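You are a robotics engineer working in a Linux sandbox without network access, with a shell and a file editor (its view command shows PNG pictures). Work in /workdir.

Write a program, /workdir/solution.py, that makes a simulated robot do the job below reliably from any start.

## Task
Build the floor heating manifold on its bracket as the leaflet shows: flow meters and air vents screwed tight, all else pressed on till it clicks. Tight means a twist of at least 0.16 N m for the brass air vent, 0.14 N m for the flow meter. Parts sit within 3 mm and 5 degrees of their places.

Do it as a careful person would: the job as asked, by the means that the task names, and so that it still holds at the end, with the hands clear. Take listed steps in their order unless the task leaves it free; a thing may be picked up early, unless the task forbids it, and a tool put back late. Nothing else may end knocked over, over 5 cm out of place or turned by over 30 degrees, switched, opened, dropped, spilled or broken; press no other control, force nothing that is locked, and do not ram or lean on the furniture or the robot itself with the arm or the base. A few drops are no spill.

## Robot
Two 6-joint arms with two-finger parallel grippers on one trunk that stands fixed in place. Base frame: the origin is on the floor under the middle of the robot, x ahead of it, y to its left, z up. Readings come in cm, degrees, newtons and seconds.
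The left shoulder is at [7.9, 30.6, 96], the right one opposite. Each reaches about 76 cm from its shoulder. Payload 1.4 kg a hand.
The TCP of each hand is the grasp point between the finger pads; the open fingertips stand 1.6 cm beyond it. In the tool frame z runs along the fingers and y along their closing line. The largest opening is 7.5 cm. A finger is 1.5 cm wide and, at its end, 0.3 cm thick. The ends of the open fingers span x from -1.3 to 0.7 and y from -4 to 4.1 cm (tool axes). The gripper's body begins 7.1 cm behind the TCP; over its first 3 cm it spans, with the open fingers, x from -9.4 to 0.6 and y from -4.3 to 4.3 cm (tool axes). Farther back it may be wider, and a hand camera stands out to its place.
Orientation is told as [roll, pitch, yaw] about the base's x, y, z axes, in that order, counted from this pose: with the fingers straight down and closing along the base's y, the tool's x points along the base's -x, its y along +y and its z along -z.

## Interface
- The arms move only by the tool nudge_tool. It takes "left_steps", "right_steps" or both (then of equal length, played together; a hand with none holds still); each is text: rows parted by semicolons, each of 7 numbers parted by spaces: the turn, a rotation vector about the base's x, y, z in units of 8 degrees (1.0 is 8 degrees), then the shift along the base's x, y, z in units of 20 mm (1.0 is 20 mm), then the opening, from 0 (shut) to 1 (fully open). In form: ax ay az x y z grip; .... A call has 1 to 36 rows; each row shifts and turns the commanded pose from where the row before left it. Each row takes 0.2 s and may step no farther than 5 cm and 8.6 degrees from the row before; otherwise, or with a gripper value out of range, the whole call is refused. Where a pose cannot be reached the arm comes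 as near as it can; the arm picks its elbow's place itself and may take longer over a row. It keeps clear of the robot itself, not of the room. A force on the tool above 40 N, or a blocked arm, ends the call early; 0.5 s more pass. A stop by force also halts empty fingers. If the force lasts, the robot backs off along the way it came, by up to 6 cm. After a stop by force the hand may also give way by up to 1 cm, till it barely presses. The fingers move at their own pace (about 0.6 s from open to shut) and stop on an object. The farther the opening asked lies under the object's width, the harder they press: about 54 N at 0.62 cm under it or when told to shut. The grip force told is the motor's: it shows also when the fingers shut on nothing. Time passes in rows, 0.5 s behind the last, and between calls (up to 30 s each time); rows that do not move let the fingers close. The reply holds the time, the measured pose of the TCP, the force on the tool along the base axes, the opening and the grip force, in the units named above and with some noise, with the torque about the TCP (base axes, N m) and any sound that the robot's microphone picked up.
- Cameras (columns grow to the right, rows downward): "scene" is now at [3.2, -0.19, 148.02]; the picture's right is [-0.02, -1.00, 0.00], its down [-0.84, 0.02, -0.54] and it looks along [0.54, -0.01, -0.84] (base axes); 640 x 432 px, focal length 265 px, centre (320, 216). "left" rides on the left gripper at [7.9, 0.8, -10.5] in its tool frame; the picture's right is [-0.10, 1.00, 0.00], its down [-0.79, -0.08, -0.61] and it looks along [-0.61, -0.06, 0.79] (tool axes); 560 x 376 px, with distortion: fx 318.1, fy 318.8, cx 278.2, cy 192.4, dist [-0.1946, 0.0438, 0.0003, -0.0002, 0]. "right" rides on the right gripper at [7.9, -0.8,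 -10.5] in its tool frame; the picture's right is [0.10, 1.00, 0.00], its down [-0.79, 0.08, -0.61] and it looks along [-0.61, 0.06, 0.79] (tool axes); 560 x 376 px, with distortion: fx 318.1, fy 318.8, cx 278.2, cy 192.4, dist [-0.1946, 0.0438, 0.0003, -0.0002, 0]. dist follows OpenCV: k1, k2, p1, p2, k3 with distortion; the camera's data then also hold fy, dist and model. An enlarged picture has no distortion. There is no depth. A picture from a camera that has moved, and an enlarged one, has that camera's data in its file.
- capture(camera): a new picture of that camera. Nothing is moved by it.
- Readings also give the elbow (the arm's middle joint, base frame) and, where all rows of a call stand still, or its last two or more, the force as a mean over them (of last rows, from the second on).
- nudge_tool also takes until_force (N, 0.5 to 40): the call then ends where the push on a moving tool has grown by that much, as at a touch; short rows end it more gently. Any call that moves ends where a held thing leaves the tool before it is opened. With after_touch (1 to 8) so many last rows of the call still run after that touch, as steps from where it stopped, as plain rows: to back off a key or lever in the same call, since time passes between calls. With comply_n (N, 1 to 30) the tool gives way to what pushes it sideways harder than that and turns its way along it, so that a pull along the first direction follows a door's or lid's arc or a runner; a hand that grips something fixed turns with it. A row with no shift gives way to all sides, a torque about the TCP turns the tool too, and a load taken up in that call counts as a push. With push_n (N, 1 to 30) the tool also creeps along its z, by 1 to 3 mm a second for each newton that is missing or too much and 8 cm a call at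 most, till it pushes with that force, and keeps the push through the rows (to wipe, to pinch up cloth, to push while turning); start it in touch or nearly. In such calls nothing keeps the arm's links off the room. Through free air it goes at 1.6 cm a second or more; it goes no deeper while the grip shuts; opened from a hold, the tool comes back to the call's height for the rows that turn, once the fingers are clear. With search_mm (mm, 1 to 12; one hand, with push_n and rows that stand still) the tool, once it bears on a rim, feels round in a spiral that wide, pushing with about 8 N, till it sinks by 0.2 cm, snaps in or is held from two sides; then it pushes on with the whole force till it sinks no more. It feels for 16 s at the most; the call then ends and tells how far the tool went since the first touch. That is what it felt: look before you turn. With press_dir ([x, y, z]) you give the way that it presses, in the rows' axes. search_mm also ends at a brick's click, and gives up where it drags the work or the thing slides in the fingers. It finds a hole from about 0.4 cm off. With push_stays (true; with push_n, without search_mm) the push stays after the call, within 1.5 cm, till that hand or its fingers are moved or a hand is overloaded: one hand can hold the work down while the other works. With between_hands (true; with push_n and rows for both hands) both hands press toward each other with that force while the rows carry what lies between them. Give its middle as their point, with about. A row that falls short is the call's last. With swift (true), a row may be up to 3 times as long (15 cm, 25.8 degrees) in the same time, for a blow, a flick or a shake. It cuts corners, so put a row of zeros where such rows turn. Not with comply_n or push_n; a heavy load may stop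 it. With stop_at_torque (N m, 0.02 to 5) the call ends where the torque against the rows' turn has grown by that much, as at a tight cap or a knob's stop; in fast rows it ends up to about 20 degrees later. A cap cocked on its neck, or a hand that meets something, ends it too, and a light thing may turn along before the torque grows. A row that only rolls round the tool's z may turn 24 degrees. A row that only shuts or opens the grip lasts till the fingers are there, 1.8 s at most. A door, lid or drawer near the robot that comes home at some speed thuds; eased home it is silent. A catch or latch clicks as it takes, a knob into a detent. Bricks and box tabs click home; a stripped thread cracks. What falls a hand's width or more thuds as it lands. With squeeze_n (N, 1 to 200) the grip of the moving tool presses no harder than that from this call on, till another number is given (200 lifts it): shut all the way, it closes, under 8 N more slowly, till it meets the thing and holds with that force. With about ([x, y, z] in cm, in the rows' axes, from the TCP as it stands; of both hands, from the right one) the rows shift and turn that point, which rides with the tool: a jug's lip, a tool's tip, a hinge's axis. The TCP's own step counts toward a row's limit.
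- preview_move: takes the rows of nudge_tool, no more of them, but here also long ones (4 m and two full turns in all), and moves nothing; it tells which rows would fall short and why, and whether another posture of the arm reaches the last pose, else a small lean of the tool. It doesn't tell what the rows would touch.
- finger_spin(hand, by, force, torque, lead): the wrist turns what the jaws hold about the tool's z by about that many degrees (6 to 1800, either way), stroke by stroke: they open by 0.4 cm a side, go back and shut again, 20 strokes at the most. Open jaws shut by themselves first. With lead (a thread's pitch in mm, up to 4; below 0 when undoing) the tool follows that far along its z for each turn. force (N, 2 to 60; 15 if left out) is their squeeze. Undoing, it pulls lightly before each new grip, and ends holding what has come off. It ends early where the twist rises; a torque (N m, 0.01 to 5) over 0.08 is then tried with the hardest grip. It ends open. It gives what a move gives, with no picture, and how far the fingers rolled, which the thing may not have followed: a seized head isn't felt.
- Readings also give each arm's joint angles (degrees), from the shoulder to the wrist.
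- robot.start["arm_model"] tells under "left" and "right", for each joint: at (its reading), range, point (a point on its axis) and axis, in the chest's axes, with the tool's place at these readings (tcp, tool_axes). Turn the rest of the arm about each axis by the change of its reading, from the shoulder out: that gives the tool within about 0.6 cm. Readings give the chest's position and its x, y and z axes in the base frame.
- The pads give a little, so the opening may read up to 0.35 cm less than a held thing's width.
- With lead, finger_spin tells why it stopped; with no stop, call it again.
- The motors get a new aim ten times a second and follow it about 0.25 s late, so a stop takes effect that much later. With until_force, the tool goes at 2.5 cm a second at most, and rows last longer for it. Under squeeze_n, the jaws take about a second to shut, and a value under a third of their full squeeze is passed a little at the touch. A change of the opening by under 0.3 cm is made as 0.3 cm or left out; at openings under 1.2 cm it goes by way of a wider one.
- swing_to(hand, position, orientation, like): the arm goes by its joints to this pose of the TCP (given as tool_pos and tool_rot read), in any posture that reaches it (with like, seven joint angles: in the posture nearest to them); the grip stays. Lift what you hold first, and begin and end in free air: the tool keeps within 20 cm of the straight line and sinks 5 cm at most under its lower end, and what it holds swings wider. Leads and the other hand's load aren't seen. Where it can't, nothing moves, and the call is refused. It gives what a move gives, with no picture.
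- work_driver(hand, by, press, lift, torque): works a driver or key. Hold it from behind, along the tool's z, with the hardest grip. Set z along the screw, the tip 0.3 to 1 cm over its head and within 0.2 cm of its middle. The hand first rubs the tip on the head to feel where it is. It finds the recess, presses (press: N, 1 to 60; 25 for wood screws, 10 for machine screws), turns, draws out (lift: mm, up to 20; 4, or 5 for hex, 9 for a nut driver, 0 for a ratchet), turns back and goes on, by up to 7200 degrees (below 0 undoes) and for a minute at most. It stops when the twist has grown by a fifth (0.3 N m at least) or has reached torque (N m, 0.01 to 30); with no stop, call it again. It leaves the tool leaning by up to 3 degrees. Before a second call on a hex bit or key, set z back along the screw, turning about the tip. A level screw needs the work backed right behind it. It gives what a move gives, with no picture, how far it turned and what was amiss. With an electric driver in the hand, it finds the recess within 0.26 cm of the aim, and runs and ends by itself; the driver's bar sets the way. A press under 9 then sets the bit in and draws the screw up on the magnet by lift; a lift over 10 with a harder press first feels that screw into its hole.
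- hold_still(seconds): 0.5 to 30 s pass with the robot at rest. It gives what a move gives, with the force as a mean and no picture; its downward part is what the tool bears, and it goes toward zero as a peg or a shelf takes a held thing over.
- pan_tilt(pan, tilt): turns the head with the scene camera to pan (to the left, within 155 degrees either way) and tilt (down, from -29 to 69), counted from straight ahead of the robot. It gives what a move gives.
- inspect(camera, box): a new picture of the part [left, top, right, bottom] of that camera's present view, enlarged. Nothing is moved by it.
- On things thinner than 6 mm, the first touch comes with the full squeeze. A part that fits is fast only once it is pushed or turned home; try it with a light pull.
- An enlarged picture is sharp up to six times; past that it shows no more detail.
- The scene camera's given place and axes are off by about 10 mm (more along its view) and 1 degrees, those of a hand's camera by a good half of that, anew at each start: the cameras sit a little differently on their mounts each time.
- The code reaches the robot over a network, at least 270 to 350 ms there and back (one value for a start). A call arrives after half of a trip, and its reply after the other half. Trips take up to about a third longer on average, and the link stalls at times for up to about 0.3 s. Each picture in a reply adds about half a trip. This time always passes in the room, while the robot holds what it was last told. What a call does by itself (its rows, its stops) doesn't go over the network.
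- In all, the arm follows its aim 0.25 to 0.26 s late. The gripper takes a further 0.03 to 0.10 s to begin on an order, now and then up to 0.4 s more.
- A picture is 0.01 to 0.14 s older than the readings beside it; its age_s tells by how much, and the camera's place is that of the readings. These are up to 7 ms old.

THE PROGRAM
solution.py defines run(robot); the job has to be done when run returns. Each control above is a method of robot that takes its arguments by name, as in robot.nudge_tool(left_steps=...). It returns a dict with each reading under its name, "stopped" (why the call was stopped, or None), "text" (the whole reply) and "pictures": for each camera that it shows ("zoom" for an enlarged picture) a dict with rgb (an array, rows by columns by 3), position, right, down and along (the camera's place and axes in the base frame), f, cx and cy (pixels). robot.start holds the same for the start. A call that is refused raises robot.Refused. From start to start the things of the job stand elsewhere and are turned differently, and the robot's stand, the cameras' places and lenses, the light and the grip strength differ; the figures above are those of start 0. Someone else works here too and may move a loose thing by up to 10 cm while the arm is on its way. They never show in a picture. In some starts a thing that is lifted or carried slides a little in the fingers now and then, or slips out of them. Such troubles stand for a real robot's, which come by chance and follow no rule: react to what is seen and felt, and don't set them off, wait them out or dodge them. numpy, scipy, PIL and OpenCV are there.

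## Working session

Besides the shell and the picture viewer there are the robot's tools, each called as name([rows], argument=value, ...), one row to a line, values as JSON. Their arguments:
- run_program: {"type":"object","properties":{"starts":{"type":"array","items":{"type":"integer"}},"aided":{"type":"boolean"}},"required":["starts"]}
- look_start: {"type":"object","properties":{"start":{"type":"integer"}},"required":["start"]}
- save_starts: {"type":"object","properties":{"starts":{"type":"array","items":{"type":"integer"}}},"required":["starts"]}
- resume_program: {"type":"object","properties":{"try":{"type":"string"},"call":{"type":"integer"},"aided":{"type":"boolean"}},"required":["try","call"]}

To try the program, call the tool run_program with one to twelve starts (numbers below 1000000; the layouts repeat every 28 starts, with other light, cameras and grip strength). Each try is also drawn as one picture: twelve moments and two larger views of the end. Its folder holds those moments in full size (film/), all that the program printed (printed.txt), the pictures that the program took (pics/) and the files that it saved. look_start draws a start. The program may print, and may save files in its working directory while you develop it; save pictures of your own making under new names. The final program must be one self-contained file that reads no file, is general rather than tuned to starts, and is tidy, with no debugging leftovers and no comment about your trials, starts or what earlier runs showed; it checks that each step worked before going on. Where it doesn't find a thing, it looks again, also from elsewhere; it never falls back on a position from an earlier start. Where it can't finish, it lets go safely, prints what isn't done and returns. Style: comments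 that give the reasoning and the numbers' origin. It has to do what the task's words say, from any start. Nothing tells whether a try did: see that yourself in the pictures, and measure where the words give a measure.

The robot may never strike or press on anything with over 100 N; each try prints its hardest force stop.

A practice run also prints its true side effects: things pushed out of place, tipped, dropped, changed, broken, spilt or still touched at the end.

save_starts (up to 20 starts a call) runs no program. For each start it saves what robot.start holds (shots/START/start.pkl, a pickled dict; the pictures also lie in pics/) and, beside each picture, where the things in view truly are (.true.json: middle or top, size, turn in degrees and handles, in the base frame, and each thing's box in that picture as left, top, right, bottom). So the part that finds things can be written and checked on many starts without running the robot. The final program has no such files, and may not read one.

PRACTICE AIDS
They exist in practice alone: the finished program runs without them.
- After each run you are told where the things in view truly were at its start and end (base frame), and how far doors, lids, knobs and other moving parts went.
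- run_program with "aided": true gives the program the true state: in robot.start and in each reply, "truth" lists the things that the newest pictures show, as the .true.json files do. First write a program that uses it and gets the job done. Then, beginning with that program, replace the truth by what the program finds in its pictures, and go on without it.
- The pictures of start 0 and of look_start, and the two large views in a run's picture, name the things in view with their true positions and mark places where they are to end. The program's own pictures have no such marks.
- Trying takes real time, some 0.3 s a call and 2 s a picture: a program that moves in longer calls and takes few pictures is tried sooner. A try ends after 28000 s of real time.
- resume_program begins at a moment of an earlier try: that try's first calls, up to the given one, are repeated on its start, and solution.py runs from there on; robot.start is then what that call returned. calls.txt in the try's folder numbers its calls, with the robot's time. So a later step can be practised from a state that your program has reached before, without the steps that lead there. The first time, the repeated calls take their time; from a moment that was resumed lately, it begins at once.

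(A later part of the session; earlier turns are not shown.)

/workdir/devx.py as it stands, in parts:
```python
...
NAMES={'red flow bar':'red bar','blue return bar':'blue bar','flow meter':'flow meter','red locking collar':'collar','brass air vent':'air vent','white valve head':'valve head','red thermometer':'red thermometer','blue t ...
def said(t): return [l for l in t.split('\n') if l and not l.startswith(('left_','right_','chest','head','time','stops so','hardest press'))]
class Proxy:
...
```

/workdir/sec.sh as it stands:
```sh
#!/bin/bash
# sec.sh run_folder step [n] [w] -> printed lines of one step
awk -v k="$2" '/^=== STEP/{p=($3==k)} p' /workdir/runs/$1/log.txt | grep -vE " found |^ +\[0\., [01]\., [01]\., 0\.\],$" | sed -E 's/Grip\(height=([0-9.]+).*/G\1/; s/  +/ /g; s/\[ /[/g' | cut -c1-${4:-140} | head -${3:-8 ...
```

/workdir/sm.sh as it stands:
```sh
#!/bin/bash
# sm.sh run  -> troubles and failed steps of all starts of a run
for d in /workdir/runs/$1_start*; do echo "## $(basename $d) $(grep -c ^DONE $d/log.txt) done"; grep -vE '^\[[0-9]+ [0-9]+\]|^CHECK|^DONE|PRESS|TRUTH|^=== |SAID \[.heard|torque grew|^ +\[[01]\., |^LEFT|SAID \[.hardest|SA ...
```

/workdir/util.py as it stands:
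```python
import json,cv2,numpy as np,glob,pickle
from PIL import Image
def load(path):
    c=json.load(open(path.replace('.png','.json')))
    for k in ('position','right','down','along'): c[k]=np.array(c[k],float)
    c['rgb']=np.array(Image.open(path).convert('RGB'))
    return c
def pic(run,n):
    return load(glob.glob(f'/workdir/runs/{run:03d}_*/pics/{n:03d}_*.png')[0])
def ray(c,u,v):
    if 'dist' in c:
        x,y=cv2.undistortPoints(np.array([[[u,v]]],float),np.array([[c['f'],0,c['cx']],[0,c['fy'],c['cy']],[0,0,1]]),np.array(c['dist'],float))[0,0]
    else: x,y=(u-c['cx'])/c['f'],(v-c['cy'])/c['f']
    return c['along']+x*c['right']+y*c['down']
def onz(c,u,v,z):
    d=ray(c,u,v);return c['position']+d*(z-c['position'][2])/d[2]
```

```bash
cd /workdir; ./sm.sh 047; grep -h ^DONE runs/047_start*/log.txt | awk '{n=$3; if($3=="air"||$3=="valve"||$3=="flow"||$3=="red"||$3=="blue") n=$3" "$4; for(i=1;i<=NF;i++) if($i ~ /^t[0-9]/) t[n]=t[n]" "substr($i,2)} END{for(k in t) print k":"t[k]}'
```

```text
## 047_start57 15 done
   [1] SAID ["left joints allow a turn about the tool's z of: [120.0, -130.0]"]
   [2] SAID ["right joints allow a turn about the tool's z of: [130.0, -120.0]"]
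   [7] SAID ["left joints allow a turn about the tool's z of: [120.0, -110.0]"]
   [9] SAID ["left joints allow a turn about the tool's z of: [90.0, -150.0]"]
   [11] SAID ["left joints allow a turn about the tool's z of: [140.0, -90.0]"]
   [13] SAID ["left joints allow a turn about the tool's z of: [110.0, -130.0]"]
   [14] SAID ["right joints allow a turn about the tool's z of: [130.0, -110.0]"]
   [16] SAID ["right joints allow a turn about the tool's z of: [170.0, -70.0]"]
   [18] SAID ["right joints allow a turn about the tool's z of: [100.0, -130.0]"]
   [20] SAID ["right joints allow a turn about the tool's z of: [130.0, -120.0]"]
   [24] SAID ["left joints allow a turn about the tool's z of: [200.0, -40.0]"]
   [26] SAID ["left joints allow a turn about the tool's z of: [190.0, -50.0]"]
   [28] SAID ["left joints allow a turn about the tool's z of: [190.0, -50.0]"]
   [30] SAID ["left joints allow a turn about the tool's z of: [190.0, -50.0]"]
   [31] SAID ["left joints allow a turn about the tool's z of: [190.0, -50.0]"]
   [32] SAID ["left joints allow a turn about the tool's z of: [100.0, -130.0]"]
   [33] SAID ["left joints allow a turn about the tool's z of: [100.0, -130.0]"]
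   [34] SAID ["left joints allow a turn about the tool's z of: [100.0, -130.0]"]
   [35] SAID ["left joints allow a turn about the tool's z of: [100.0, -130.0]"]
   [36] SAID ["left joints allow a turn about the tool's z of: [100.0, -130.0]"]
   [38] SAID ["left joints allow a turn about the tool's z of: [100.0, -130.0]"]
   [40] SAID ["left joints allow a turn about the tool's z of: [100.0, -130.0]"]
   [41] SAID ["left joints allow a turn about the tool's z of: [100.0, -130.0]"]
   [43] SAID ["left joints allow a turn about the tool's z of: [100.0, -130.0]"]
   [44] SAID ["left joints allow a turn about the tool's z of: [100.0, -130.0]"]
   [45] SAID ["left joints allow a turn about the tool's z of: [100.0, -130.0]"]
   [46] SAID ["left joints allow a turn about the tool's z of: [100.0, -130.0]"]
   [47] SAID ["left joints allow a turn about the tool's z of: [100.0, -130.0]"]
   [48] SAID ["left joints allow a turn about the tool's z of: [100.0, -130.0]"]
   [49] SAID ["left joints allow a turn about the tool's z of: [100.0, -130.0]"]
   [50] SAID ["left joints allow a turn about the tool's z of: [100.0, -130.0]"]
   [51] SAID ["left joints allow a turn about the tool's z of: [100.0, -130.0]", 'heard: snap']
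   [52] SAID ["left joints allow a turn about the tool's z of: [100.0, -130.0]"]
   [53] SAID ["left joints allow a turn about the tool's z of: [100.0, -130.0]"]
   [54] SAID ["left joints allow a turn about the tool's z of: [100.0, -130.0]"]
   [55] SAID ["left joints allow a turn about the tool's z of: [100.0, -130.0]"]
   [57] SAID ["left joints allow a turn about the tool's z of: [200.0, -40.0]"]
   [59] SAID ["left joints allow a turn about the tool's z of: [190.0, -50.0]"]
   [61] SAID ["left joints allow a turn about the tool's z of: [190.0, -50.0]"]
   [63] SAID ["left joints allow a turn about the tool's z of: [190.0, -50.0]"]
   [64] SAID ["left joints allow a turn about the tool's z of: [190.0, -50.0]"]
   [65] SAID ["left joints allow a turn about the tool's z of: [100.0, -130.0]"]
   [66] SAID ["left joints allow a turn about the tool's z of: [100.0, -130.0]"]
   [67] SAID ["left joints allow a turn about the tool's z of: [100.0, -130.0]"]
   [68] SAID ["left joints allow a turn about the tool's z of: [100.0, -130.0]"]
   [70] SAID ["left joints allow a turn about the tool's z of: [110.0, -130.0]"]
   [71] SAID ["left joints allow a turn about the tool's z of: [110.0, -130.0]"]
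   [73] SAID ["left joints allow a turn about the tool's z of: [110.0, -120.0]"]
   [74] SAID ["left joints allow a turn about the tool's z of: [110.0, -120.0]"]
   [75] SAID ["left joints allow a turn about the tool's z of: [110.0, -130.0]"]
   [76] SAID ["left joints allow a turn about the tool's z of: [110.0, -130.0]"]
   [77] SAID ["left joints allow a turn about the tool's z of: [110.0, -130.0]"]
   [78] SAID ["left joints allow a turn about the tool's z of: [110.0, -130.0]"]
   [79] SAID ["left joints allow a turn about the tool's z of: [110.0, -130.0]", 'heard: snap']
   [80] SAID ["left joints allow a turn about the tool's z of: [110.0, -130.0]"]
   [81] SAID ["left joints allow a turn about the tool's z of: [110.0, -130.0]"]
   [82] SAID ["left joints allow a turn about the tool's z of: [110.0, -130.0]"]
   [83] SAID ["left joints allow a turn about the tool's z of: [100.0, -130.0]"]
   [85] SAID ["left joints allow a turn about the tool's z of: [120.0, -130.0]"]
   [86] SAID ["right joints allow a turn about the tool's z of: [140.0, -90.0]"]
   [88] SAID ["right joints allow a turn about the tool's z of: [140.0, -90.0]"]
   [90] SAID ["right joints allow a turn about the tool's z of: [140.0, -90.0]"]
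   [92] SAID ["right joints allow a turn about the tool's z of: [140.0, -90.0]"]
   [93] SAID ["right joints allow a turn about the tool's z of: [140.0, -90.0]"]
   [94] SAID ["right joints allow a turn about the tool's z of: [130.0, -100.0]"]
   [95] SAID ["right joints allow a turn about the tool's z of: [140.0, -100.0]"]
   [97] SAID ["right joints allow a turn about the tool's z of: [130.0, -100.0]"]
   [99] SAID ["right joints allow a turn about the tool's z of: [130.0, -100.0]"]
   [100] SAID ["right joints allow a turn about the tool's z of: [130.0, -100.0]"]
   [102] SAID ["right joints allow a turn about the tool's z of: [140.0, -100.0]"]
   [103] SAID ["right joints allow a turn about the tool's z of: [90.0, -150.0]"]
   [104] SAID ["right joints allow a turn about the tool's z of: [90.0, -150.0]"]
   [106] SAID ["right joints allow a turn about the tool's z of: [90.0, -150.0]"]
   [107] SAID ["right joints allow a turn about the tool's z of: [90.0, -150.0]"]
   [108] SAID ["right joints allow a turn about the tool's z of: [90.0, -150.0]"]
   [109] SAID ["right joints allow a turn about the tool's z of: [80.0, -150.0]"]
   [110] SAID ["right joints allow a turn about the tool's z of: [120.0, -120.0]"]
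   [112] SAID ["right joints allow a turn about the tool's z of: [120.0, -120.0]"]
   [114] SAID ["right joints allow a turn about the tool's z of: [20.0, -80.0]"]
   [116] SAID ["right joints allow a turn about the tool's z of: [30.0, -80.0]"]
   [117] SAID ["right joints allow a turn about the tool's z of: [30.0, -80.0]"]
   [118] SAID ["right joints allow a turn about the tool's z of: [80.0, -20.0]"]
   [119] SAID ["right joints allow a turn about the tool's z of: [80.0, -20.0]"]
   [120] SAID ["right joints allow a turn about the tool's z of: [30.0, -80.0]"]
   [121] SAID ["right joints allow a turn about the tool's z of: [30.0, -80.0]"]
   [122] SAID ["right joints allow a turn about the tool's z of: [30.0, -80.0]"]
   [123] SAID ["right joints allow a turn about the tool's z of: [80.0, -20.0]"]
   [124] SAID ["right joints allow a turn about the tool's z of: [80.0, -20.0]"]
   [125] SAID ["right joints allow a turn about the tool's z of: [30.0, -80.0]"]
   [126] SAID ["right joints allow a turn about the tool's z of: [30.0, -80.0]"]
   [127] SAID ["right joints allow a turn about the tool's z of: [30.0, -80.0]"]
   [128] SAID ["right joints allow a turn about the tool's z of: [80.0, -20.0]"]
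   [129] SAID ["right joints allow a turn about the tool's z of: [80.0, -20.0]"]
   [130] SAID ["right joints allow a turn about the tool's z of: [30.0, -80.0]"]
   [131] SAID ["right joints allow a turn about the tool's z of: [30.0, -80.0]"]
   [132] SAID ["right joints allow a turn about the tool's z of: [30.0, -80.0]"]
   [133] SAID ["right joints allow a turn about the tool's z of: [80.0, -30.0]"]
   [134] SAID ["right joints allow a turn about the tool's z of: [80.0, -30.0]"]
   [135] SAID ["right joints allow a turn about the tool's z of: [30.0, -80.0]"]
   [136] SAID ["right joints allow a turn about the tool's z of: [30.0, -80.0]"]
   [137] SAID ["right joints allow a turn about the tool's z of: [30.0, -80.0]"]
   [138] SAID ["right joints allow a turn about the tool's z of: [80.0, -30.0]"]
   [139] SAID ["right joints allow a turn about the tool's z of: [80.0, -30.0]"]
   [140] SAID ["right joints allow a turn about the tool's z of: [30.0, -80.0]"]
   [141] SAID ["right joints allow a turn about the tool's z of: [30.0, -80.0]"]
   [142] SAID ["right joints allow a turn about the tool's z of: [30.0, -80.0]"]
   [143] SAID ["right joints allow a turn about the tool's z of: [80.0, -20.0]"]
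   [144] SAID ["right joints allow a turn about the tool's z of: [80.0, -20.0]"]
   [145] SAID ["right joints allow a turn about the tool's z of: [30.0, -80.0]"]
   [146] SAID ["right joints allow a turn about the tool's z of: [30.0, -80.0]"]
   [147] SAID ["right joints allow a turn about the tool's z of: [30.0, -80.0]"]
   [148] SAID ["right joints allow a turn about the tool's z of: [80.0, -20.0]"]
   [149] SAID ["right joints allow a turn about the tool's z of: [80.0, -20.0]"]
   [150] SAID ["right joints allow a turn about the tool's z of: [30.0, -80.0]"]
   [151] SAID ["right joints allow a turn about the tool's z of: [30.0, -80.0]"]
   [152] SAID ["right joints allow a turn about the tool's z of: [30.0, -80.0]"]
   [153] SAID ["right joints allow a turn about the tool's z of: [80.0, -20.0]"]
   [154] SAID ["right joints allow a turn about the tool's z of: [80.0, -20.0]"]
   [155] SAID ["right joints allow a turn about the tool's z of: [30.0, -80.0]"]
   [156] SAID ["right joints allow a turn about the tool's z of: [30.0, -80.0]"]
   [157] SAID ["right joints allow a turn about the tool's z of: [30.0, -80.0]"]
   [159] SAID ["right joints allow a turn about the tool's z of: [80.0, -30.0]"]
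   [160] SAID ["right joints allow a turn about the tool's z of: [20.0, -80.0]"]
   [161] SAID ["right joints allow a turn about the tool's z of: [20.0, -80.0]"]
   [162] SAID ["right joints allow a turn about the tool's z of: [20.0, -80.0]"]
   [163] SAID ["right joints allow a turn about the tool's z of: [80.0, -20.0]"]
   [164] SAID ["right joints allow a turn about the tool's z of: [80.0, -20.0]"]
   [165] SAID ["right joints allow a turn about the tool's z of: [30.0, -80.0]"]
   [166] SAID ["right joints allow a turn about the tool's z of: [30.0, -80.0]"]
   [167] SAID ["right joints allow a turn about the tool's z of: [30.0, -80.0]"]
   [168] SAID ["right joints allow a turn about the tool's z of: [80.0, -30.0]"]
   [169] SAID ["right joints allow a turn about the tool's z of: [80.0, -30.0]"]
   [170] SAID ["right joints allow a turn about the tool's z of: [30.0, -80.0]"]
   [171] SAID ["right joints allow a turn about the tool's z of: [30.0, -80.0]"]
   [172] SAID ["right joints allow a turn about the tool's z of: [30.0, -80.0]"]
   [173] SAID ["right joints allow a turn about the tool's z of: [80.0, -30.0]"]
   [174] SAID ["right joints allow a turn about the tool's z of: [80.0, -30.0]"]
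   [175] SAID ["right joints allow a turn about the tool's z of: [30.0, -80.0]"]
   [176] SAID ["right joints allow a turn about the tool's z of: [30.0, -80.0]"]
   [177] SAID ["right joints allow a turn about the tool's z of: [30.0, -80.0]"]
   [179] SAID ["right joints allow a turn about the tool's z of: [120.0, -120.0]"]
   [180] SAID ["right joints allow a turn about the tool's z of: [20.0, -80.0]"]
   [181] SAID ["right joints allow a turn about the tool's z of: [20.0, -80.0]"]
   [182] SAID ["right joints allow a turn about the tool's z of: [20.0, -80.0]"]
   [184] SAID ["right joints allow a turn about the tool's z of: [40.0, -80.0]"]
   [185] SAID ["right joints allow a turn about the tool's z of: [20.0, -80.0]"]
   [186] SAID ["right joints allow a turn about the tool's z of: [20.0, -80.0]"]
   [187] SAID ["right joints allow a turn about the tool's z of: [30.0, -80.0]"]
   [188] SAID ["right joints allow a turn about the tool's z of: [30.0, -80.0]"]
   [189] SAID ["right joints allow a turn about the tool's z of: [30.0, -80.0]"]
   [190] SAID ["right joints allow a turn about the tool's z of: [120.0, -110.0]"]
   [191] SAID ["right joints allow a turn about the tool's z of: [120.0, -110.0]"]
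   [192] SAID ["right joints allow a turn about the tool's z of: [110.0, -120.0]"]
   [193] SAID ["right joints allow a turn about the tool's z of: [110.0, -120.0]"]
   [194] SAID ["right joints allow a turn about the tool's z of: [110.0, -120.0]"]
   [195] SAID ["right joints allow a turn about the tool's z of: [110.0, -120.0]"]
   [197] SAID ["right joints allow a turn about the tool's z of: [130.0, -110.0]"]
   [199] SAID ["right joints allow a turn about the tool's z of: [130.0, -110.0]"]
   [201] SAID ["right joints allow a turn about the tool's z of: [130.0, -110.0]"]
   [203] SAID ["right joints allow a turn about the tool's z of: [130.0, -110.0]"]
   [204] SAID ["right joints allow a turn about the tool's z of: [130.0, -110.0]"]
   [205] SAID ["right joints allow a turn about the tool's z of: [150.0, -80.0]"]
   [206] SAID ["right joints allow a turn about the tool's z of: [150.0, -80.0]"]
   [207] SAID ["right joints allow a turn about the tool's z of: [150.0, -80.0]"]
   [209] SAID ["right joints allow a turn about the tool's z of: [150.0, -80.0]"]
   [210] SAID ["right joints allow a turn about the tool's z of: [150.0, -80.0]"]
   [212] SAID ["right joints allow a turn about the tool's z of: [150.0, -80.0]"]
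   [214] SAID ["right joints allow a turn about the tool's z of: [150.0, -80.0]"]
   [215] SAID ["right joints allow a turn about the tool's z of: [80.0, -150.0]"]
   [216] SAID ["right joints allow a turn about the tool's z of: [80.0, -150.0]"]
   [218] SAID ["right joints allow a turn about the tool's z of: [80.0, -150.0]"]
   [219] SAID ["right joints allow a turn about the tool's z of: [80.0, -150.0]"]
   [220] SAID ["right joints allow a turn about the tool's z of: [80.0, -150.0]"]
   [221] SAID ["right joints allow a turn about the tool's z of: [80.0, -150.0]"]
   [222] SAID ["right joints allow a turn about the tool's z of: [110.0, -120.0]"]
   [224] SAID ["right joints allow a turn about the tool's z of: [110.0, -120.0]"]
   [226] SAID ["right joints allow a turn about the tool's z of: [150.0, -80.0]"]
   [228] SAID ["right joints allow a turn about the tool's z of: [150.0, -80.0]"]
   [229] SAID ["right joints allow a turn about the tool's z of: [150.0, -80.0]"]
   [230] SAID ["right joints allow a turn about the tool's z of: [70.0, -60.0]"]
   [231] SAID ["right joints allow a turn about the tool's z of: [70.0, -60.0]"]
   [232] SAID ["right joints allow a turn about the tool's z of: [150.0, -80.0]"]
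   [233] SAID ["right joints allow a turn about the tool's z of: [150.0, -80.0]"]
   [234] SAID ["right joints allow a turn about the tool's z of: [150.0, -80.0]"]
< truncated lines 187-8423 >
... a turn about the tool's z of: [110.0, -130.0]"]
   [722] SAID ["right joints allow a turn about the tool's z of: [100.0, -130.0]"]
   [724] SAID ["right joints allow a turn about the tool's z of: [80.0, -160.0]"]
   [726] SAID ["right joints allow a turn about the tool's z of: [80.0, -150.0]"]
   [728] SAID ["right joints allow a turn about the tool's z of: [80.0, -150.0]"]
   [729] SAID ["right joints allow a turn about the tool's z of: [80.0, -150.0]"]
   [731] SAID ["right joints allow a turn about the tool's z of: [80.0, -150.0]"]
   [732] SAID ["right joints allow a turn about the tool's z of: [80.0, -150.0]"]
   [733] SAID ["right joints allow a turn about the tool's z of: [100.0, -140.0]"]
   [734] SAID ["right joints allow a turn about the tool's z of: [100.0, -140.0]"]
   [735] SAID ["right joints allow a turn about the tool's z of: [100.0, -140.0]"]
   [736] SAID ["right joints allow a turn about the tool's z of: [100.0, -140.0]"]
   [738] SAID ["right joints allow a turn about the tool's z of: [100.0, -140.0]"]
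   [740] SAID ["right joints allow a turn about the tool's z of: [100.0, -140.0]"]
   [742] SAID ["right joints allow a turn about the tool's z of: [100.0, -140.0]"]
   [744] SAID ["right joints allow a turn about the tool's z of: [100.0, -140.0]"]
   [745] SAID ["right joints allow a turn about the tool's z of: [100.0, -140.0]"]
   [747] SAID ["right joints allow a turn about the tool's z of: [100.0, -140.0]"]
   [748] SAID ["right joints allow a turn about the tool's z of: [100.0, -140.0]"]
   [749] SAID ["right joints allow a turn about the tool's z of: [100.0, -140.0]"]
   [750] SAID ["right joints allow a turn about the tool's z of: [100.0, -140.0]"]
   [751] SAID ["right joints allow a turn about the tool's z of: [100.0, -140.0]"]
   [752] SAID ["right joints allow a turn about the tool's z of: [100.0, -140.0]", 'heard: snap']
   [753] SAID ["right joints allow a turn about the tool's z of: [100.0, -140.0]"]
   [754] SAID ["right joints allow a turn about the tool's z of: [100.0, -140.0]"]
   [755] SAID ["right joints allow a turn about the tool's z of: [100.0, -140.0]"]
   [756] SAID ["right joints allow a turn about the tool's z of: [90.0, -140.0]"]
   [758] SAID ["right joints allow a turn about the tool's z of: [60.0, -180.0]"]
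   [760] SAID ["right joints allow a turn about the tool's z of: [70.0, -170.0]"]
   [762] SAID ["right joints allow a turn about the tool's z of: [70.0, -170.0]"]
   [763] SAID ["right joints allow a turn about the tool's z of: [70.0, -170.0]"]
   [764] SAID ["right joints allow a turn about the tool's z of: [70.0, -170.0]"]
   [766] SAID ["right joints allow a turn about the tool's z of: [70.0, -170.0]"]
   [767] SAID ["right joints allow a turn about the tool's z of: [70.0, -170.0]"]
   [768] SAID ["right joints allow a turn about the tool's z of: [90.0, -140.0]"]
   [769] SAID ["right joints allow a turn about the tool's z of: [90.0, -140.0]"]
   [770] SAID ["right joints allow a turn about the tool's z of: [90.0, -140.0]"]
   [772] SAID ["right joints allow a turn about the tool's z of: [90.0, -140.0]"]
   [773] SAID ["right joints allow a turn about the tool's z of: [90.0, -140.0]"]
   [775] SAID ["right joints allow a turn about the tool's z of: [90.0, -140.0]"]
   [777] SAID ["right joints allow a turn about the tool's z of: [90.0, -140.0]"]
   [778] SAID ["right joints allow a turn about the tool's z of: [90.0, -140.0]"]
   [779] SAID ["right joints allow a turn about the tool's z of: [90.0, -140.0]"]
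   [780] SAID ["right joints allow a turn about the tool's z of: [90.0, -140.0]"]
   [781] SAID ["right joints allow a turn about the tool's z of: [90.0, -140.0]"]
   [782] SAID ["right joints allow a turn about the tool's z of: [90.0, -140.0]", 'heard: snap']
   [783] SAID ["right joints allow a turn about the tool's z of: [90.0, -140.0]"]
   [784] SAID ["right joints allow a turn about the tool's z of: [90.0, -140.0]"]
   [785] SAID ["right joints allow a turn about the tool's z of: [90.0, -140.0]"]
   [786] SAID ["right joints allow a turn about the tool's z of: [90.0, -150.0]"]
   [788] SAID ["right joints allow a turn about the tool's z of: [80.0, -160.0]"]
   [790] SAID ["right joints allow a turn about the tool's z of: [90.0, -150.0]"]
   [792] SAID ["right joints allow a turn about the tool's z of: [90.0, -150.0]"]
   [794] SAID ["right joints allow a turn about the tool's z of: [90.0, -150.0]"]
   [795] SAID ["right joints allow a turn about the tool's z of: [90.0, -150.0]"]
   [796] SAID ["right joints allow a turn about the tool's z of: [130.0, -110.0]"]
   [797] SAID ["right joints allow a turn about the tool's z of: [130.0, -110.0]"]
   [798] SAID ["right joints allow a turn about the tool's z of: [130.0, -110.0]"]
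   [800] SAID ["right joints allow a turn about the tool's z of: [130.0, -110.0]"]
   [801] SAID ["right joints allow a turn about the tool's z of: [130.0, -110.0]"]
   [802] SAID ["right joints allow a turn about the tool's z of: [130.0, -110.0]"]
   [804] SAID ["right joints allow a turn about the tool's z of: [130.0, -110.0]"]
   [805] SAID ["right joints allow a turn about the tool's z of: [130.0, -110.0]"]
   [807] SAID ["right joints allow a turn about the tool's z of: [130.0, -110.0]"]
   [809] SAID ["right joints allow a turn about the tool's z of: [130.0, -110.0]"]
   [810] SAID ["right joints allow a turn about the tool's z of: [130.0, -110.0]"]
   [811] SAID ["right joints allow a turn about the tool's z of: [130.0, -110.0]"]
   [812] SAID ["right joints allow a turn about the tool's z of: [130.0, -110.0]"]
   [813] SAID ["right joints allow a turn about the tool's z of: [130.0, -110.0]"]
   [814] SAID ["right joints allow a turn about the tool's z of: [130.0, -110.0]", 'heard: snap']
   [815] SAID ["right joints allow a turn about the tool's z of: [130.0, -110.0]"]
   [816] SAID ["right joints allow a turn about the tool's z of: [130.0, -110.0]"]
   [817] SAID ["right joints allow a turn about the tool's z of: [130.0, -110.0]"]
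   [818] SAID ["right joints allow a turn about the tool's z of: [130.0, -100.0]"]
   [820] SAID ["right joints allow a turn about the tool's z of: [100.0, -140.0]"]
   [822] SAID ["right joints allow a turn about the tool's z of: [100.0, -130.0]"]
   [824] SAID ["right joints allow a turn about the tool's z of: [100.0, -130.0]"]
   [826] SAID ["right joints allow a turn about the tool's z of: [100.0, -130.0]"]
   [827] SAID ["right joints allow a turn about the tool's z of: [100.0, -130.0]"]
   [828] SAID ["right joints allow a turn about the tool's z of: [110.0, -120.0]"]
   [829] SAID ["right joints allow a turn about the tool's z of: [110.0, -120.0]"]
   [830] SAID ["right joints allow a turn about the tool's z of: [110.0, -120.0]"]
   [831] SAID ["right joints allow a turn about the tool's z of: [110.0, -120.0]"]
   [833] SAID ["right joints allow a turn about the tool's z of: [110.0, -120.0]"]
   [834] SAID ["right joints allow a turn about the tool's z of: [110.0, -120.0]"]
   [836] SAID ["right joints allow a turn about the tool's z of: [110.0, -120.0]"]
   [838] SAID ["right joints allow a turn about the tool's z of: [110.0, -120.0]"]
   [839] SAID ["right joints allow a turn about the tool's z of: [110.0, -120.0]"]
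   [841] SAID ["right joints allow a turn about the tool's z of: [110.0, -120.0]"]
   [842] SAID ["right joints allow a turn about the tool's z of: [110.0, -120.0]"]
   [844] SAID ["right joints allow a turn about the tool's z of: [110.0, -120.0]"]
   [846] SAID ["right joints allow a turn about the tool's z of: [110.0, -120.0]"]
   [848] SAID ["right joints allow a turn about the tool's z of: [110.0, -120.0]"]
   [849] SAID ["right joints allow a turn about the tool's z of: [110.0, -120.0]"]
   [851] SAID ["right joints allow a turn about the tool's z of: [110.0, -120.0]"]
   [853] SAID ["right joints allow a turn about the tool's z of: [110.0, -120.0]"]
   [855] SAID ["right joints allow a turn about the tool's z of: [110.0, -120.0]"]
   [856] SAID ["right joints allow a turn about the tool's z of: [110.0, -120.0]"]
   [858] SAID ["right joints allow a turn about the tool's z of: [110.0, -120.0]"]
   [860] SAID ["right joints allow a turn about the tool's z of: [110.0, -120.0]"]
   [862] SAID ["right joints allow a turn about the tool's z of: [110.0, -120.0]"]
   [863] SAID ["right joints allow a turn about the tool's z of: [110.0, -120.0]"]
   [865] SAID ["right joints allow a turn about the tool's z of: [110.0, -120.0]"]
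   [867] SAID ["right joints allow a turn about the tool's z of: [110.0, -120.0]"]
   [868] SAID ["right joints allow a turn about the tool's z of: [110.0, -120.0]"]
   [869] SAID ["right joints allow a turn about the tool's z of: [110.0, -120.0]"]
   [870] SAID ["right joints allow a turn about the tool's z of: [110.0, -120.0]"]
   [871] SAID ["right joints allow a turn about the tool's z of: [110.0, -120.0]"]
   [872] SAID ["right joints allow a turn about the tool's z of: [110.0, -120.0]"]
   [873] SAID ["right joints allow a turn about the tool's z of: [110.0, -120.0]", 'heard: snap']
   [874] SAID ["right joints allow a turn about the tool's z of: [110.0, -120.0]"]
   [875] SAID ["right joints allow a turn about the tool's z of: [110.0, -120.0]"]
   [876] SAID ["right joints allow a turn about the tool's z of: [110.0, -120.0]"]
   [877] SAID ["right joints allow a turn about the tool's z of: [110.0, -120.0]"]
   [879] SAID ["right joints allow a turn about the tool's z of: [110.0, -130.0]"]
   [881] SAID ["right joints allow a turn about the tool's z of: [110.0, -130.0]"]
   [883] SAID ["right joints allow a turn about the tool's z of: [110.0, -130.0]"]
   [885] SAID ["right joints allow a turn about the tool's z of: [110.0, -130.0]"]
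   [886] SAID ["right joints allow a turn about the tool's z of: [110.0, -130.0]"]
   [887] SAID ["right joints allow a turn about the tool's z of: [110.0, -120.0]"]
   [888] SAID ["right joints allow a turn about the tool's z of: [110.0, -120.0]"]
   [889] SAID ["right joints allow a turn about the tool's z of: [110.0, -120.0]"]
   [890] SAID ["right joints allow a turn about the tool's z of: [110.0, -120.0]"]
   [892] SAID ["right joints allow a turn about the tool's z of: [110.0, -120.0]"]
   [893] SAID ["right joints allow a turn about the tool's z of: [110.0, -120.0]"]
   [894] SAID ["right joints allow a turn about the tool's z of: [110.0, -120.0]"]
   [895] SAID ["right joints allow a turn about the tool's z of: [110.0, -120.0]"]
   [897] SAID ["right joints allow a turn about the tool's z of: [110.0, -120.0]"]
   [898] SAID ["right joints allow a turn about the tool's z of: [110.0, -120.0]"]
   [899] SAID ["right joints allow a turn about the tool's z of: [110.0, -120.0]"]
   [900] SAID ["right joints allow a turn about the tool's z of: [110.0, -120.0]"]
   [902] SAID ["right joints allow a turn about the tool's z of: [110.0, -120.0]"]
   [903] SAID ["right joints allow a turn about the tool's z of: [110.0, -120.0]"]
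   [904] SAID ["right joints allow a turn about the tool's z of: [110.0, -120.0]"]
   [905] SAID ["right joints allow a turn about the tool's z of: [110.0, -120.0]"]
   [907] SAID ["right joints allow a turn about the tool's z of: [110.0, -120.0]"]
   [908] SAID ["right joints allow a turn about the tool's z of: [110.0, -120.0]"]
   [910] SAID ["right joints allow a turn about the tool's z of: [110.0, -120.0]"]
   [911] SAID ["right joints allow a turn about the tool's z of: [110.0, -120.0]"]
   [912] SAID ["right joints allow a turn about the tool's z of: [110.0, -120.0]"]
   [913] SAID ["right joints allow a turn about the tool's z of: [110.0, -120.0]"]
   [914] SAID ["right joints allow a turn about the tool's z of: [110.0, -120.0]"]
   [915] SAID ["right joints allow a turn about the tool's z of: [110.0, -120.0]"]
   [916] SAID ["right joints allow a turn about the tool's z of: [110.0, -120.0]"]
   [917] SAID ["right joints allow a turn about the tool's z of: [110.0, -120.0]", 'heard: snap']
   [918] SAID ["right joints allow a turn about the tool's z of: [110.0, -120.0]"]
   [919] SAID ["right joints allow a turn about the tool's z of: [110.0, -120.0]"]
   [920] SAID ["right joints allow a turn about the tool's z of: [110.0, -120.0]"]
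   [921] SAID ["right joints allow a turn about the tool's z of: [110.0, -120.0]"]
   [923] SAID ["right joints allow a turn about the tool's z of: [170.0, -70.0]"]
   [925] SAID ["right joints allow a turn about the tool's z of: [160.0, -80.0]"]
   [927] SAID ["right joints allow a turn about the tool's z of: [160.0, -80.0]"]
   [929] SAID ["right joints allow a turn about the tool's z of: [160.0, -80.0]"]
   [930] SAID ["right joints allow a turn about the tool's z of: [160.0, -80.0]"]
   [931] SAID ["right joints allow a turn about the tool's z of: [80.0, -150.0]"]
   [932] SAID ["right joints allow a turn about the tool's z of: [80.0, -160.0]"]
   [933] SAID ["right joints allow a turn about the tool's z of: [80.0, -160.0]"]
   [934] SAID ["right joints allow a turn about the tool's z of: [80.0, -160.0]"]
   [935] SAID ["right joints allow a turn about the tool's z of: [80.0, -160.0]"]
   [937] SAID ["right joints allow a turn about the tool's z of: [80.0, -150.0]"]
   [939] SAID ["right joints allow a turn about the tool's z of: [80.0, -150.0]"]
   [940] SAID ["right joints allow a turn about the tool's z of: [80.0, -150.0]"]
   [942] SAID ["right joints allow a turn about the tool's z of: [80.0, -160.0]"]
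   [943] SAID ["right joints allow a turn about the tool's z of: [80.0, -160.0]"]
   [944] SAID ["right joints allow a turn about the tool's z of: [80.0, -150.0]"]
   [945] SAID ["right joints allow a turn about the tool's z of: [80.0, -150.0]"]
   [946] SAID ["right joints allow a turn about the tool's z of: [80.0, -160.0]"]
   [947] SAID ["right joints allow a turn about the tool's z of: [80.0, -160.0]"]
   [948] SAID ["right joints allow a turn about the tool's z of: [80.0, -160.0]"]
   [949] SAID ["right joints allow a turn about the tool's z of: [80.0, -160.0]", 'heard: snap']
   [950] SAID ["right joints allow a turn about the tool's z of: [80.0, -160.0]"]
   [951] SAID ["right joints allow a turn about the tool's z of: [80.0, -160.0]"]
   [952] SAID ["right joints allow a turn about the tool's z of: [80.0, -160.0]"]
   [953] SAID ["right joints allow a turn about the tool's z of: [70.0, -160.0]"]
   [955] SAID ["right joints allow a turn about the tool's z of: [130.0, -120.0]"]
red thermometer: 1 1 0 1 1 1 1 1 1 1 0
valve head: 2 1 2 2 1 2 2 0 3 0 0 3 1 2 2 2 1 1 1 2 2 2 1 2 3 1 2 2 1 4 2 1 1
blue thermometer: 1 2 1 1 1 1 1 2 1 1 2
blue bar: 0 0 0 0 0 0 0 0 0 0 0 0
air vent: 0 0 0 0 0 0 0 0 0 0 0 0 0 0 0 0 0 0 0 0 0 0 0 0
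flow meter: 0 0 0 0 0 0 0 0 0 0 0 0 0 0 0 0 0 0 0 0 0 0 0 0 0 0 0 0 0 0 0 0 0 0 0 0
red bar: 0 0 0 0 0 0 0 0 0 0 0 0
collar: 0 0 0 0 0 0 0 0 0 0 0 0 0 0 0 0 0 0 0 0 0 0 0 0 0 0 0 0 0 0 0 0 0
```

```bash
cd /workdir; sed -i "s/'stops so','hardest press'))/'stops so','hardest press','left joints allow','right joints allow'))/" devx.py
for f in runs/047_start*/log.txt; do sed -i -E "/SAID \[\"(left|right) joints allow[^\"]*\"\]$/d; s/\"(left|right) joints allow[^\"]*\", ?//; s/, \"(left|right) joints allow[^\"]*\"//" $f; done; ./sm.sh 047 | head -70
```

```text
## 047_start57 15 done
## 047_start58 15 done
## 047_start59 15 done
## 047_start60 15 done
   [849] SAID ['stopped in row 4 (left hand): the force on the tool passed its limit at 47 N (the readings are from after the stop)']
red thermometer, red bar: left arm stopped in row 4 (left hand): the force on the tool passed its limit at 47 N (the readings are from after the stop)
## 047_start61 15 done
## 047_start62 15 done
collar, right meter: right arm stopped in row 11 (right hand): the held thing left the tool
valve head, middle boss: right arm stopped in row 4 (right hand): the held thing left the tool
## 047_start63 7 done
   [345] SAID ['stopped in row 9 (right hand): the force on the tool passed its limit at 40 N (the readings are from after the stop)']
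flow meter, right socket: right arm stopped in row 9 (right hand): the force on the tool passed its limit at 40 N (the readings are from after the stop)
collar, left meter: right arm stays 0.9 cm off its aim
   [650] SAID ["right hand out of reach, approached as far as the arm can: row 10 (row 10: the arm would meet the robot's body; short by 1.6 cm and 2.0 degrees)"]
   [654] SAID ["right hand out of reach, approached as far as the arm can: row 1 (row 1: the arm would meet the robot's body; short by 1.6 cm and 2.0 degrees)"]
collar, left meter: right arm fell short of a row
   [655] SAID ["right hand out of reach, approached as far as the arm can: row 1 (row 1: the arm would meet the robot's body; short by 1.6 cm and 2.0 degrees)"]
   [659] SAID ["right hand out of reach, approached as far as the arm can: row 1 (row 1: the arm would meet the robot's body; short by 1.6 cm and 2.0 degrees)"]
collar, left meter: right arm fell short of a row
   [660] SAID ["right hand out of reach, approached as far as the arm can: row 1 (row 1: the arm would meet the robot's body; short by 1.6 cm and 2.0 degrees)"]
FAILED 7 collar 68 s [46.2, 1.0] t0 z74.0
   [664] SAID ["right hand out of reach, approached as far as the arm can: row 1 (row 1: the arm would meet the robot's body; short by 1.6 cm and 2.0 degrees)"]
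collar, left meter: right arm fell short of a row
   [665] SAID ["right hand out of reach, approached as far as the arm can: row 1 (row 1: the arm would meet the robot's body; short by 1.7 cm and 2.0 degrees)"]
   [669] SAID ["right hand out of reach, approached as far as the arm can: row 1 (row 1: the arm would meet the robot's body; short by 1.6 cm and 2.0 degrees)"]
collar, left meter: right arm fell short of a row
   [670] SAID ["right hand out of reach, approached as far as the arm can: row 1 (row 1: the arm would meet the robot's body; short by 1.6 cm and 2.0 degrees)"]
   [674] SAID ["right hand out of reach, approached as far as the arm can: row 1 (row 1: the arm would meet the robot's body; short by 1.6 cm and 2.0 degrees)"]
collar, left meter: right arm fell short of a row
   [675] SAID ["right hand out of reach, approached as far as the arm can: row 1 (row 1: the arm would meet the robot's body; short by 1.6 cm and 2.0 degrees)"]
FAILED 7 collar 14 s [46.2, 1.0] t0 z74.0
   [679] SAID ["right hand out of reach, approached as far as the arm can: row 1 (row 1: the arm would meet the robot's body; short by 1.6 cm and 2.0 degrees)"]
collar, left meter: right arm fell short of a row
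   [680] SAID ["right hand out of reach, approached as far as the arm can: row 1 (row 1: the arm would meet the robot's body; short by 1.5 cm and 2.0 degrees)"]
   [684] SAID ["right hand out of reach, approached as far as the arm can: row 1 (row 1: the arm would meet the robot's body; short by 1.7 cm and 2.0 degrees)"]
collar, left meter: right arm fell short of a row
   [685] SAID ["right hand out of reach, approached as far as the arm can: row 1 (row 1: the arm would meet the robot's body; short by 1.6 cm and 2.0 degrees)"]
   [689] SAID ["right hand out of reach, approached as far as the arm can: row 1 (row 1: the arm would meet the robot's body; short by 1.6 cm and 2.0 degrees)"]
collar, left meter: right arm fell short of a row
   [690] SAID ["right hand out of reach, approached as far as the arm can: row 1 (row 1: the arm would meet the robot's body; short by 1.6 cm and 2.0 degrees)"]
FAILED 7 collar 14 s [46.2, 1.0] t0 z74.0
   [691] SAID ["right hand out of reach, approached as far as the arm can: row 1 (row 1: the arm would meet the robot's body; short by 1.6 cm and 2.0 degrees)"]
## 047_start64 15 done
valve head, left boss: the valve head is not where it was
## 047_start65 15 done
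   [420] SAID ["right hand out of reach, approached as far as the arm can: row 1 (row 1: the arm can't take that pose from this posture; short by 0.0 cm and 6.0 degrees)"
flow meter, right socket: right arm stays 1.5 cm off its aim
flow meter, right socket: right arm stays 2.1 cm off its aim
## 047_start66 15 done
## 047_start67 15 done
flow meter, left socket: right arm stays 1.1 cm off its aim
flow meter, left socket: left arm stays 1.4 cm off its aim
## 047_start68 15 done
red bar, rear rail: left arm stopped in row 4 (left hand): the held thing left the tool
flow meter, right socket: right arm stays 1.0 cm off its aim
```

```bash
cd /workdir; ./sec.sh 047_start63 7 60 230
```

```text
=== STEP 7 collar left meter
[623 1362] plan 0.76 right collar [41.96 -3.96] 0.0 (0.3, 0.3, 3.3) 45 7.5 15.0 7.5
[625 1369] thing collar 0.77 129 [-0.04 0.16 -0. 0. -0.02 0. ]
[627 1372] thing collar 0.83 169 [0.09 -0.06 0. 0.01 0. 0. ]
[630 1376] thing collar 0.72 493 [-0.01 0.05 0. 0.01 -0.01 0. ]
[631 1379] width 3.19
collar, left meter: right arm stays 0.9 cm off its aim
[644 1408] held 0.84 0.86 [0.07 -0.02 -0.06 -0.21 0.14 0.15]
[644 1408] hand 0.74 818 [0.04 -0.11 -0.01 -0.34 0.18 0.13]
[644 1408] off [-0.03 -0.08 -0.02 -0.53 0.45 0.06]
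[649 1416] hand 0.74 918 [0.05 -0.12 0.1 -0.1 0.05 -0.04]
[649 1416] thing collar 0.81 126 [0.3 0.22 -0.02 0.67 -1.27 0.02]
 [650] SAID ["right hand out of reach, approached as far as the arm can: row 10 (row 10: the arm would meet the robot's body; short by 1.6 cm and 2.0 degrees)"]
[650 0] state ('right_tool_pos', [28.36, -28.51, 92.58]) ('right_force', [0.6, -1.1, -1.1]) ('right_finger_force', 0.1) ('right_joint angles', [9.5, -34.3, 0.0, 145.3, 34.0, 100.8, 11.7])
[651 1421] occupant collar 0.02 [-0.01 -0.41 3.71 -5.69 -2.26 -0.01]
[652 1421] occupant collar 0.02 [-0.12 0.19 3.2 0.3 -2.23 0. ]
[653 1421] occupant collar 0.03 [-0.02 0.24 3.2 1.94 -3.93 -0. ]
 [654] SAID ["right hand out of reach, approached as far as the arm can: row 1 (row 1: the arm would meet the robot's body; short by 1.6 cm and 2.0 degrees)"]
[654 0] state ('right_tool_pos', [28.11, -28.47, 92.51]) ('right_force', [0.3, 0.6, -1.2]) ('right_finger_force', 0.1) ('right_joint angles', [9.5, -34.4, 0.0, 145.2, 34.8, 100.4, 11.3])
collar, left meter: right arm fell short of a row
 [655] SAID ["right hand out of reach, approached as far as the arm can: row 1 (row 1: the arm would meet the robot's body; short by 1.6 cm and 2.0 degrees)"]
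[655 0] state ('right_tool_pos', [28.12, -28.47, 92.52]) ('right_force', [0.6, -0.1, -0.5]) ('right_finger_force', 0.1) ('right_joint angles', [9.5, -34.4, 0.0, 145.2, 34.8, 100.4, 11.3])
[656 1425] occupant collar 0.02 [-0.06 -0.32 3.56 -2.67 0.92 -0. ]
[657 1425] occupant collar 0.02 [0.15 0.19 4.08 -2.76 -3.47 0. ]
[658 1425] occupant collar 0.03 [-0.03 0.26 3.21 2.14 -3.96 -0. ]
 [659] SAID ["right hand out of reach, approached as far as the arm can: row 1 (row 1: the arm would meet the robot's body; short by 1.6 cm and 2.0 degrees)"]
[659 0] state ('right_tool_pos', [28.13, -28.46, 92.55]) ('right_force', [0.4, 0.8, 0.3]) ('right_finger_force', 0.1) ('right_joint angles', [9.5, -34.4, 0.0, 145.2, 34.8, 100.4, 11.3])
collar, left meter: right arm fell short of a row
 [660] SAID ["right hand out of reach, approached as far as the arm can: row 1 (row 1: the arm would meet the robot's body; short by 1.6 cm and 2.0 degrees)"]
[660 0] state ('right_tool_pos', [28.14, -28.46, 92.55]) ('right_force', [-0.3, -0.3, -0.6]) ('right_finger_force', 0.0) ('right_joint angles', [9.5, -34.4, 0.0, 145.2, 34.8, 100.4, 11.3])
FAILED 7 collar 68 s [46.2, 1.0] t0 z74.0
CHECKPOINT 7 660
=== STEP 7 collar left meter
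[661 1430] occupant collar 0.02 [-0.06 -0.31 3.55 -2.45 0.91 -0. ]
[662 1430] occupant collar 0.02 [-0.1 0.19 3.21 0.35 -2.81 -0. ]
[663 1430] occupant collar 0.03 [0.09 0.29 3.56 -1.83 -4.1 0. ]
 [664] SAID ["right hand out of reach, approached as far as the arm can: row 1 (row 1: the arm would meet the robot's body; short by 1.6 cm and 2.0 degrees)"]
[664 0] state ('right_tool_pos', [28.15, -28.48, 92.57]) ('right_force', [0.1, 0.5, 0.0]) ('right_finger_force', 0.1) ('right_joint angles', [9.5, -34.4, 0.0, 145.1, 34.8, 100.4, 11.3])
collar, left meter: right arm fell short of a row
 [665] SAID ["right hand out of reach, approached as far as the arm can: row 1 (row 1: the arm would meet the robot's body; short by 1.7 cm and 2.0 degrees)"]
[665 0] state ('right_tool_pos', [28.15, -28.48, 92.57]) ('right_force', [0.0, 0.4, -0.6]) ('right_finger_force', 0.1) ('right_joint angles', [9.5, -34.4, 0.0, 145.1, 34.8, 100.4, 11.3])
[666 1434] occupant collar 0.03 [-0.01 -0.43 3.7 -5.92 -2.04 -0. ]
[667 1434] occupant collar 0.02 [-0.11 0.19 3.21 0.38 -2.57 -0. ]
[668 1434] occupant collar 0.03 [-0.03 0.26 3.22 2.57 -3.89 -0. ]
 [669] SAID ["right hand out of reach, approached as far as the arm can: row 1 (row 1: the arm would meet the robot's body; short by 1.6 cm and 2.0 degrees)"]
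[669 0] state ('right_tool_pos', [28.16, -28.48, 92.59]) ('right_force', [0.4, 0.0, -0.4]) ('right_finger_force', 0.0) ('right_joint angles', [9.5, -34.4, 0.0, 145.1, 34.8, 100.4, 11.3])
collar, left meter: right arm fell short of a row
 [670] SAID ["right hand out of reach, approached as far as the arm can: row 1 (row 1: the arm would meet the robot's body; short by 1.6 cm and 2.0 degrees)"]
[670 0] state ('right_tool_pos', [28.16, -28.48, 92.59]) ('right_force', [-0.2, 0.8, -0.6]) ('right_finger_force', 0.0) ('right_joint angles', [9.5, -34.4, 0.0, 145.1, 34.8, 100.4, 11.3])
[671 1439] occupant collar 0.02 [-0.07 -0.32 3.56 -2.7 0.94 -0. ]
[672 1439] occupant collar 0.02 [-0.07 0.19 3.26 0.96 -3.92 -0. ]
[673 1439] occupant collar 0.04 [-0.02 0.27 3.19 2.28 -3.67 -0. ]
 [674] SAID ["right hand out of reach, approached as far as the arm can: row 1 (row 1: the arm would meet the robot's body; short by 1.6 cm and 2.0 degrees)"]
[674 0] state ('right_tool_pos', [28.16, -28.48, 92.59]) ('right_force', [0.4, 0.4, -0.1]) ('right_finger_force', 0.0) ('right_joint angles', [9.5, -34.4, 0.0, 145.1, 34.8, 100.4, 11.3])
collar, left meter: right arm fell short of a row
 [675] SAID ["right hand out of reach, approached as far as the arm can: row 1 (row 1: the arm would meet the robot's body; short by 1.6 cm and 2.0 degrees)"]
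[675 0] state ('right_tool_pos', [28.16, -28.48, 92.6]) ('right_force', [-0.7, 0.1, 0.1]) ('right_finger_force', 0.1) ('right_joint angles', [9.5, -34.4, 0.0, 145.1, 34.8, 100.4, 11.3])
FAILED 7 collar 14 s [46.2, 1.0] t0 z74.0
CHECKPOINT 7 675
=== STEP 7 collar left meter
```

```bash
cd /workdir; sed -n '631,645p' runs/047_start63/calls.txt | cut -c1-260; ls runs/047_start63 | head -40 | tr '\n' ' '; cat lib.py; cat pk.py
```

```text
631 1378.9 s nudge_tool
632 1380.6 s nudge_tool
633 1388.5 s nudge_tool
634 1390.2 s nudge_tool
635 1391.7 s nudge_tool
636 1393.2 s nudge_tool
637 1394.6 s nudge_tool
638 1395.7 s nudge_tool
639 1397.5 s nudge_tool
640 1403.7 s nudge_tool
641 1405.6 s nudge_tool
642 1407.0 s nudge_tool
643 1408.5 s nudge_tool
644 1408.9 s capture
645 1411.7 s nudge_tool
blob_0cbd687c38d9.npy blob_16a363ce4daf.npy blob_3476d148685b.npy blob_34afaca6e1f3.npy blob_417e758d5e87.npy blob_922470b3ede2.npy blob_c5e71516e37c.npy blob_cecba6e85253.npy blob_cee8d03190ee.npy blob_d2fb0be82488.npy blob_e213be3e0eeb.npy blob_e39e9ebf3932.npy calls.txt ck_0.pkl ck_1.pkl ck_2.pkl ck_3.pkl ck_4.pkl ck_5.pkl ck_6.pkl ck_7.pkl ck_prep.pkl film film.png log.txt looks.pkl pics printed.txt solution.py import glob,pickle,time,json,sys
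for f in sorted(glob.glob('/workdir/src/[0-8]*.py')): exec(compile(open(f).read(),f,'exec'))
from util import pic,load
cv2.setNumThreads(1)
from PIL import Image
np.set_printoptions(precision=2,suppress=True,linewidth=200)
_c=open('/workdir/cal.py').read();exec(_c[_c.index('def overlay'):])
def pics(folder,kind=''): return sorted(glob.glob(f'/workdir/runs/{folder}/pics/*{kind}.png'))
def start(st): return pickle.load(open(f'/workdir/shots/{st}/start.pkl','rb'))
from pk import picmap
def ck(run,tag):
    import types
    m=types.ModuleType('devns');m.__dict__.update(globals())
    class Proxy: pass
    m.Proxy=Proxy;sys.modules['devns']=m
    class U(pickle.Unpickler):
        def persistent_load(s,k):
            a=np.load(f'/workdir/runs/{run}/'+k);return a.astype(np.float32) if a.dtype==np.float16 else a
    return U(open(f'/workdir/runs/{run}/ck_{tag}.pkl','rb')).load()
def shot(run,call): return View(load(picmap(run)[call]))
def draw(view,items,scale=2,flip=True):
    """items: (shape, in_camera, covers, colour)"""
    return overlay(view,[(Trace(view,s,T,cv).pixels(T),col) for s,T,cv,col in items],scale,flip=flip)
"""pk.py run_folder cols scale call... : montage of the pictures taken by these calls (hand pictures turned upright)"""
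import sys,glob,re,numpy as np,cv2
from PIL import Image
def picmap(run):
    calls=[int(l.split()[0]) for l in open(f'/workdir/runs/{run}/calls.txt') if re.search(r' (capture|inspect)\b',l)]
    files=[f for f in sorted(glob.glob(f'/workdir/runs/{run}/pics/*.png'),key=lambda f:int(f.split('/')[-1].split('_')[0])) if not f.split('/')[-1].startswith('000')]
    return dict(zip(calls[-len(files):],files))
if __name__=='__main__':
    run,cols,scale=sys.argv[1],int(sys.argv[2]),float(sys.argv[3]);m=picmap(run);ims=[]
    for a in sys.argv[4:]:
        r=run
        if ':' in a: r,a=a.split(':');m=picmap(r)
        f=m[int(a)];im=np.array(Image.open(f).convert('RGB'))
        if 'left' in f or 'right' in f: im=im[::-1,::-1]
        im=cv2.resize(np.clip(im*1.25,0,255).astype(np.uint8),None,fx=scale,fy=scale,interpolation=cv2.INTER_AREA if scale<1 else cv2.INTER_CUBIC)
        cv2.putText(im,a,(4,16),0,.55,(255,255,0),2);ims.append(im)
    h=max(i.shape[0] for i in ims);w=max(i.shape[1] for i in ims)
    M=np.zeros((h*((len(ims)+cols-1)//cols),w*cols,3),np.uint8)
    for k,i in enumerate(ims): M[k//cols*h:k//cols*h+i.shape[0],k%cols*w:k%cols*w+i.shape[1]]=i
    Image.fromarray(M).save('/workdir/tmp/m.png')
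```

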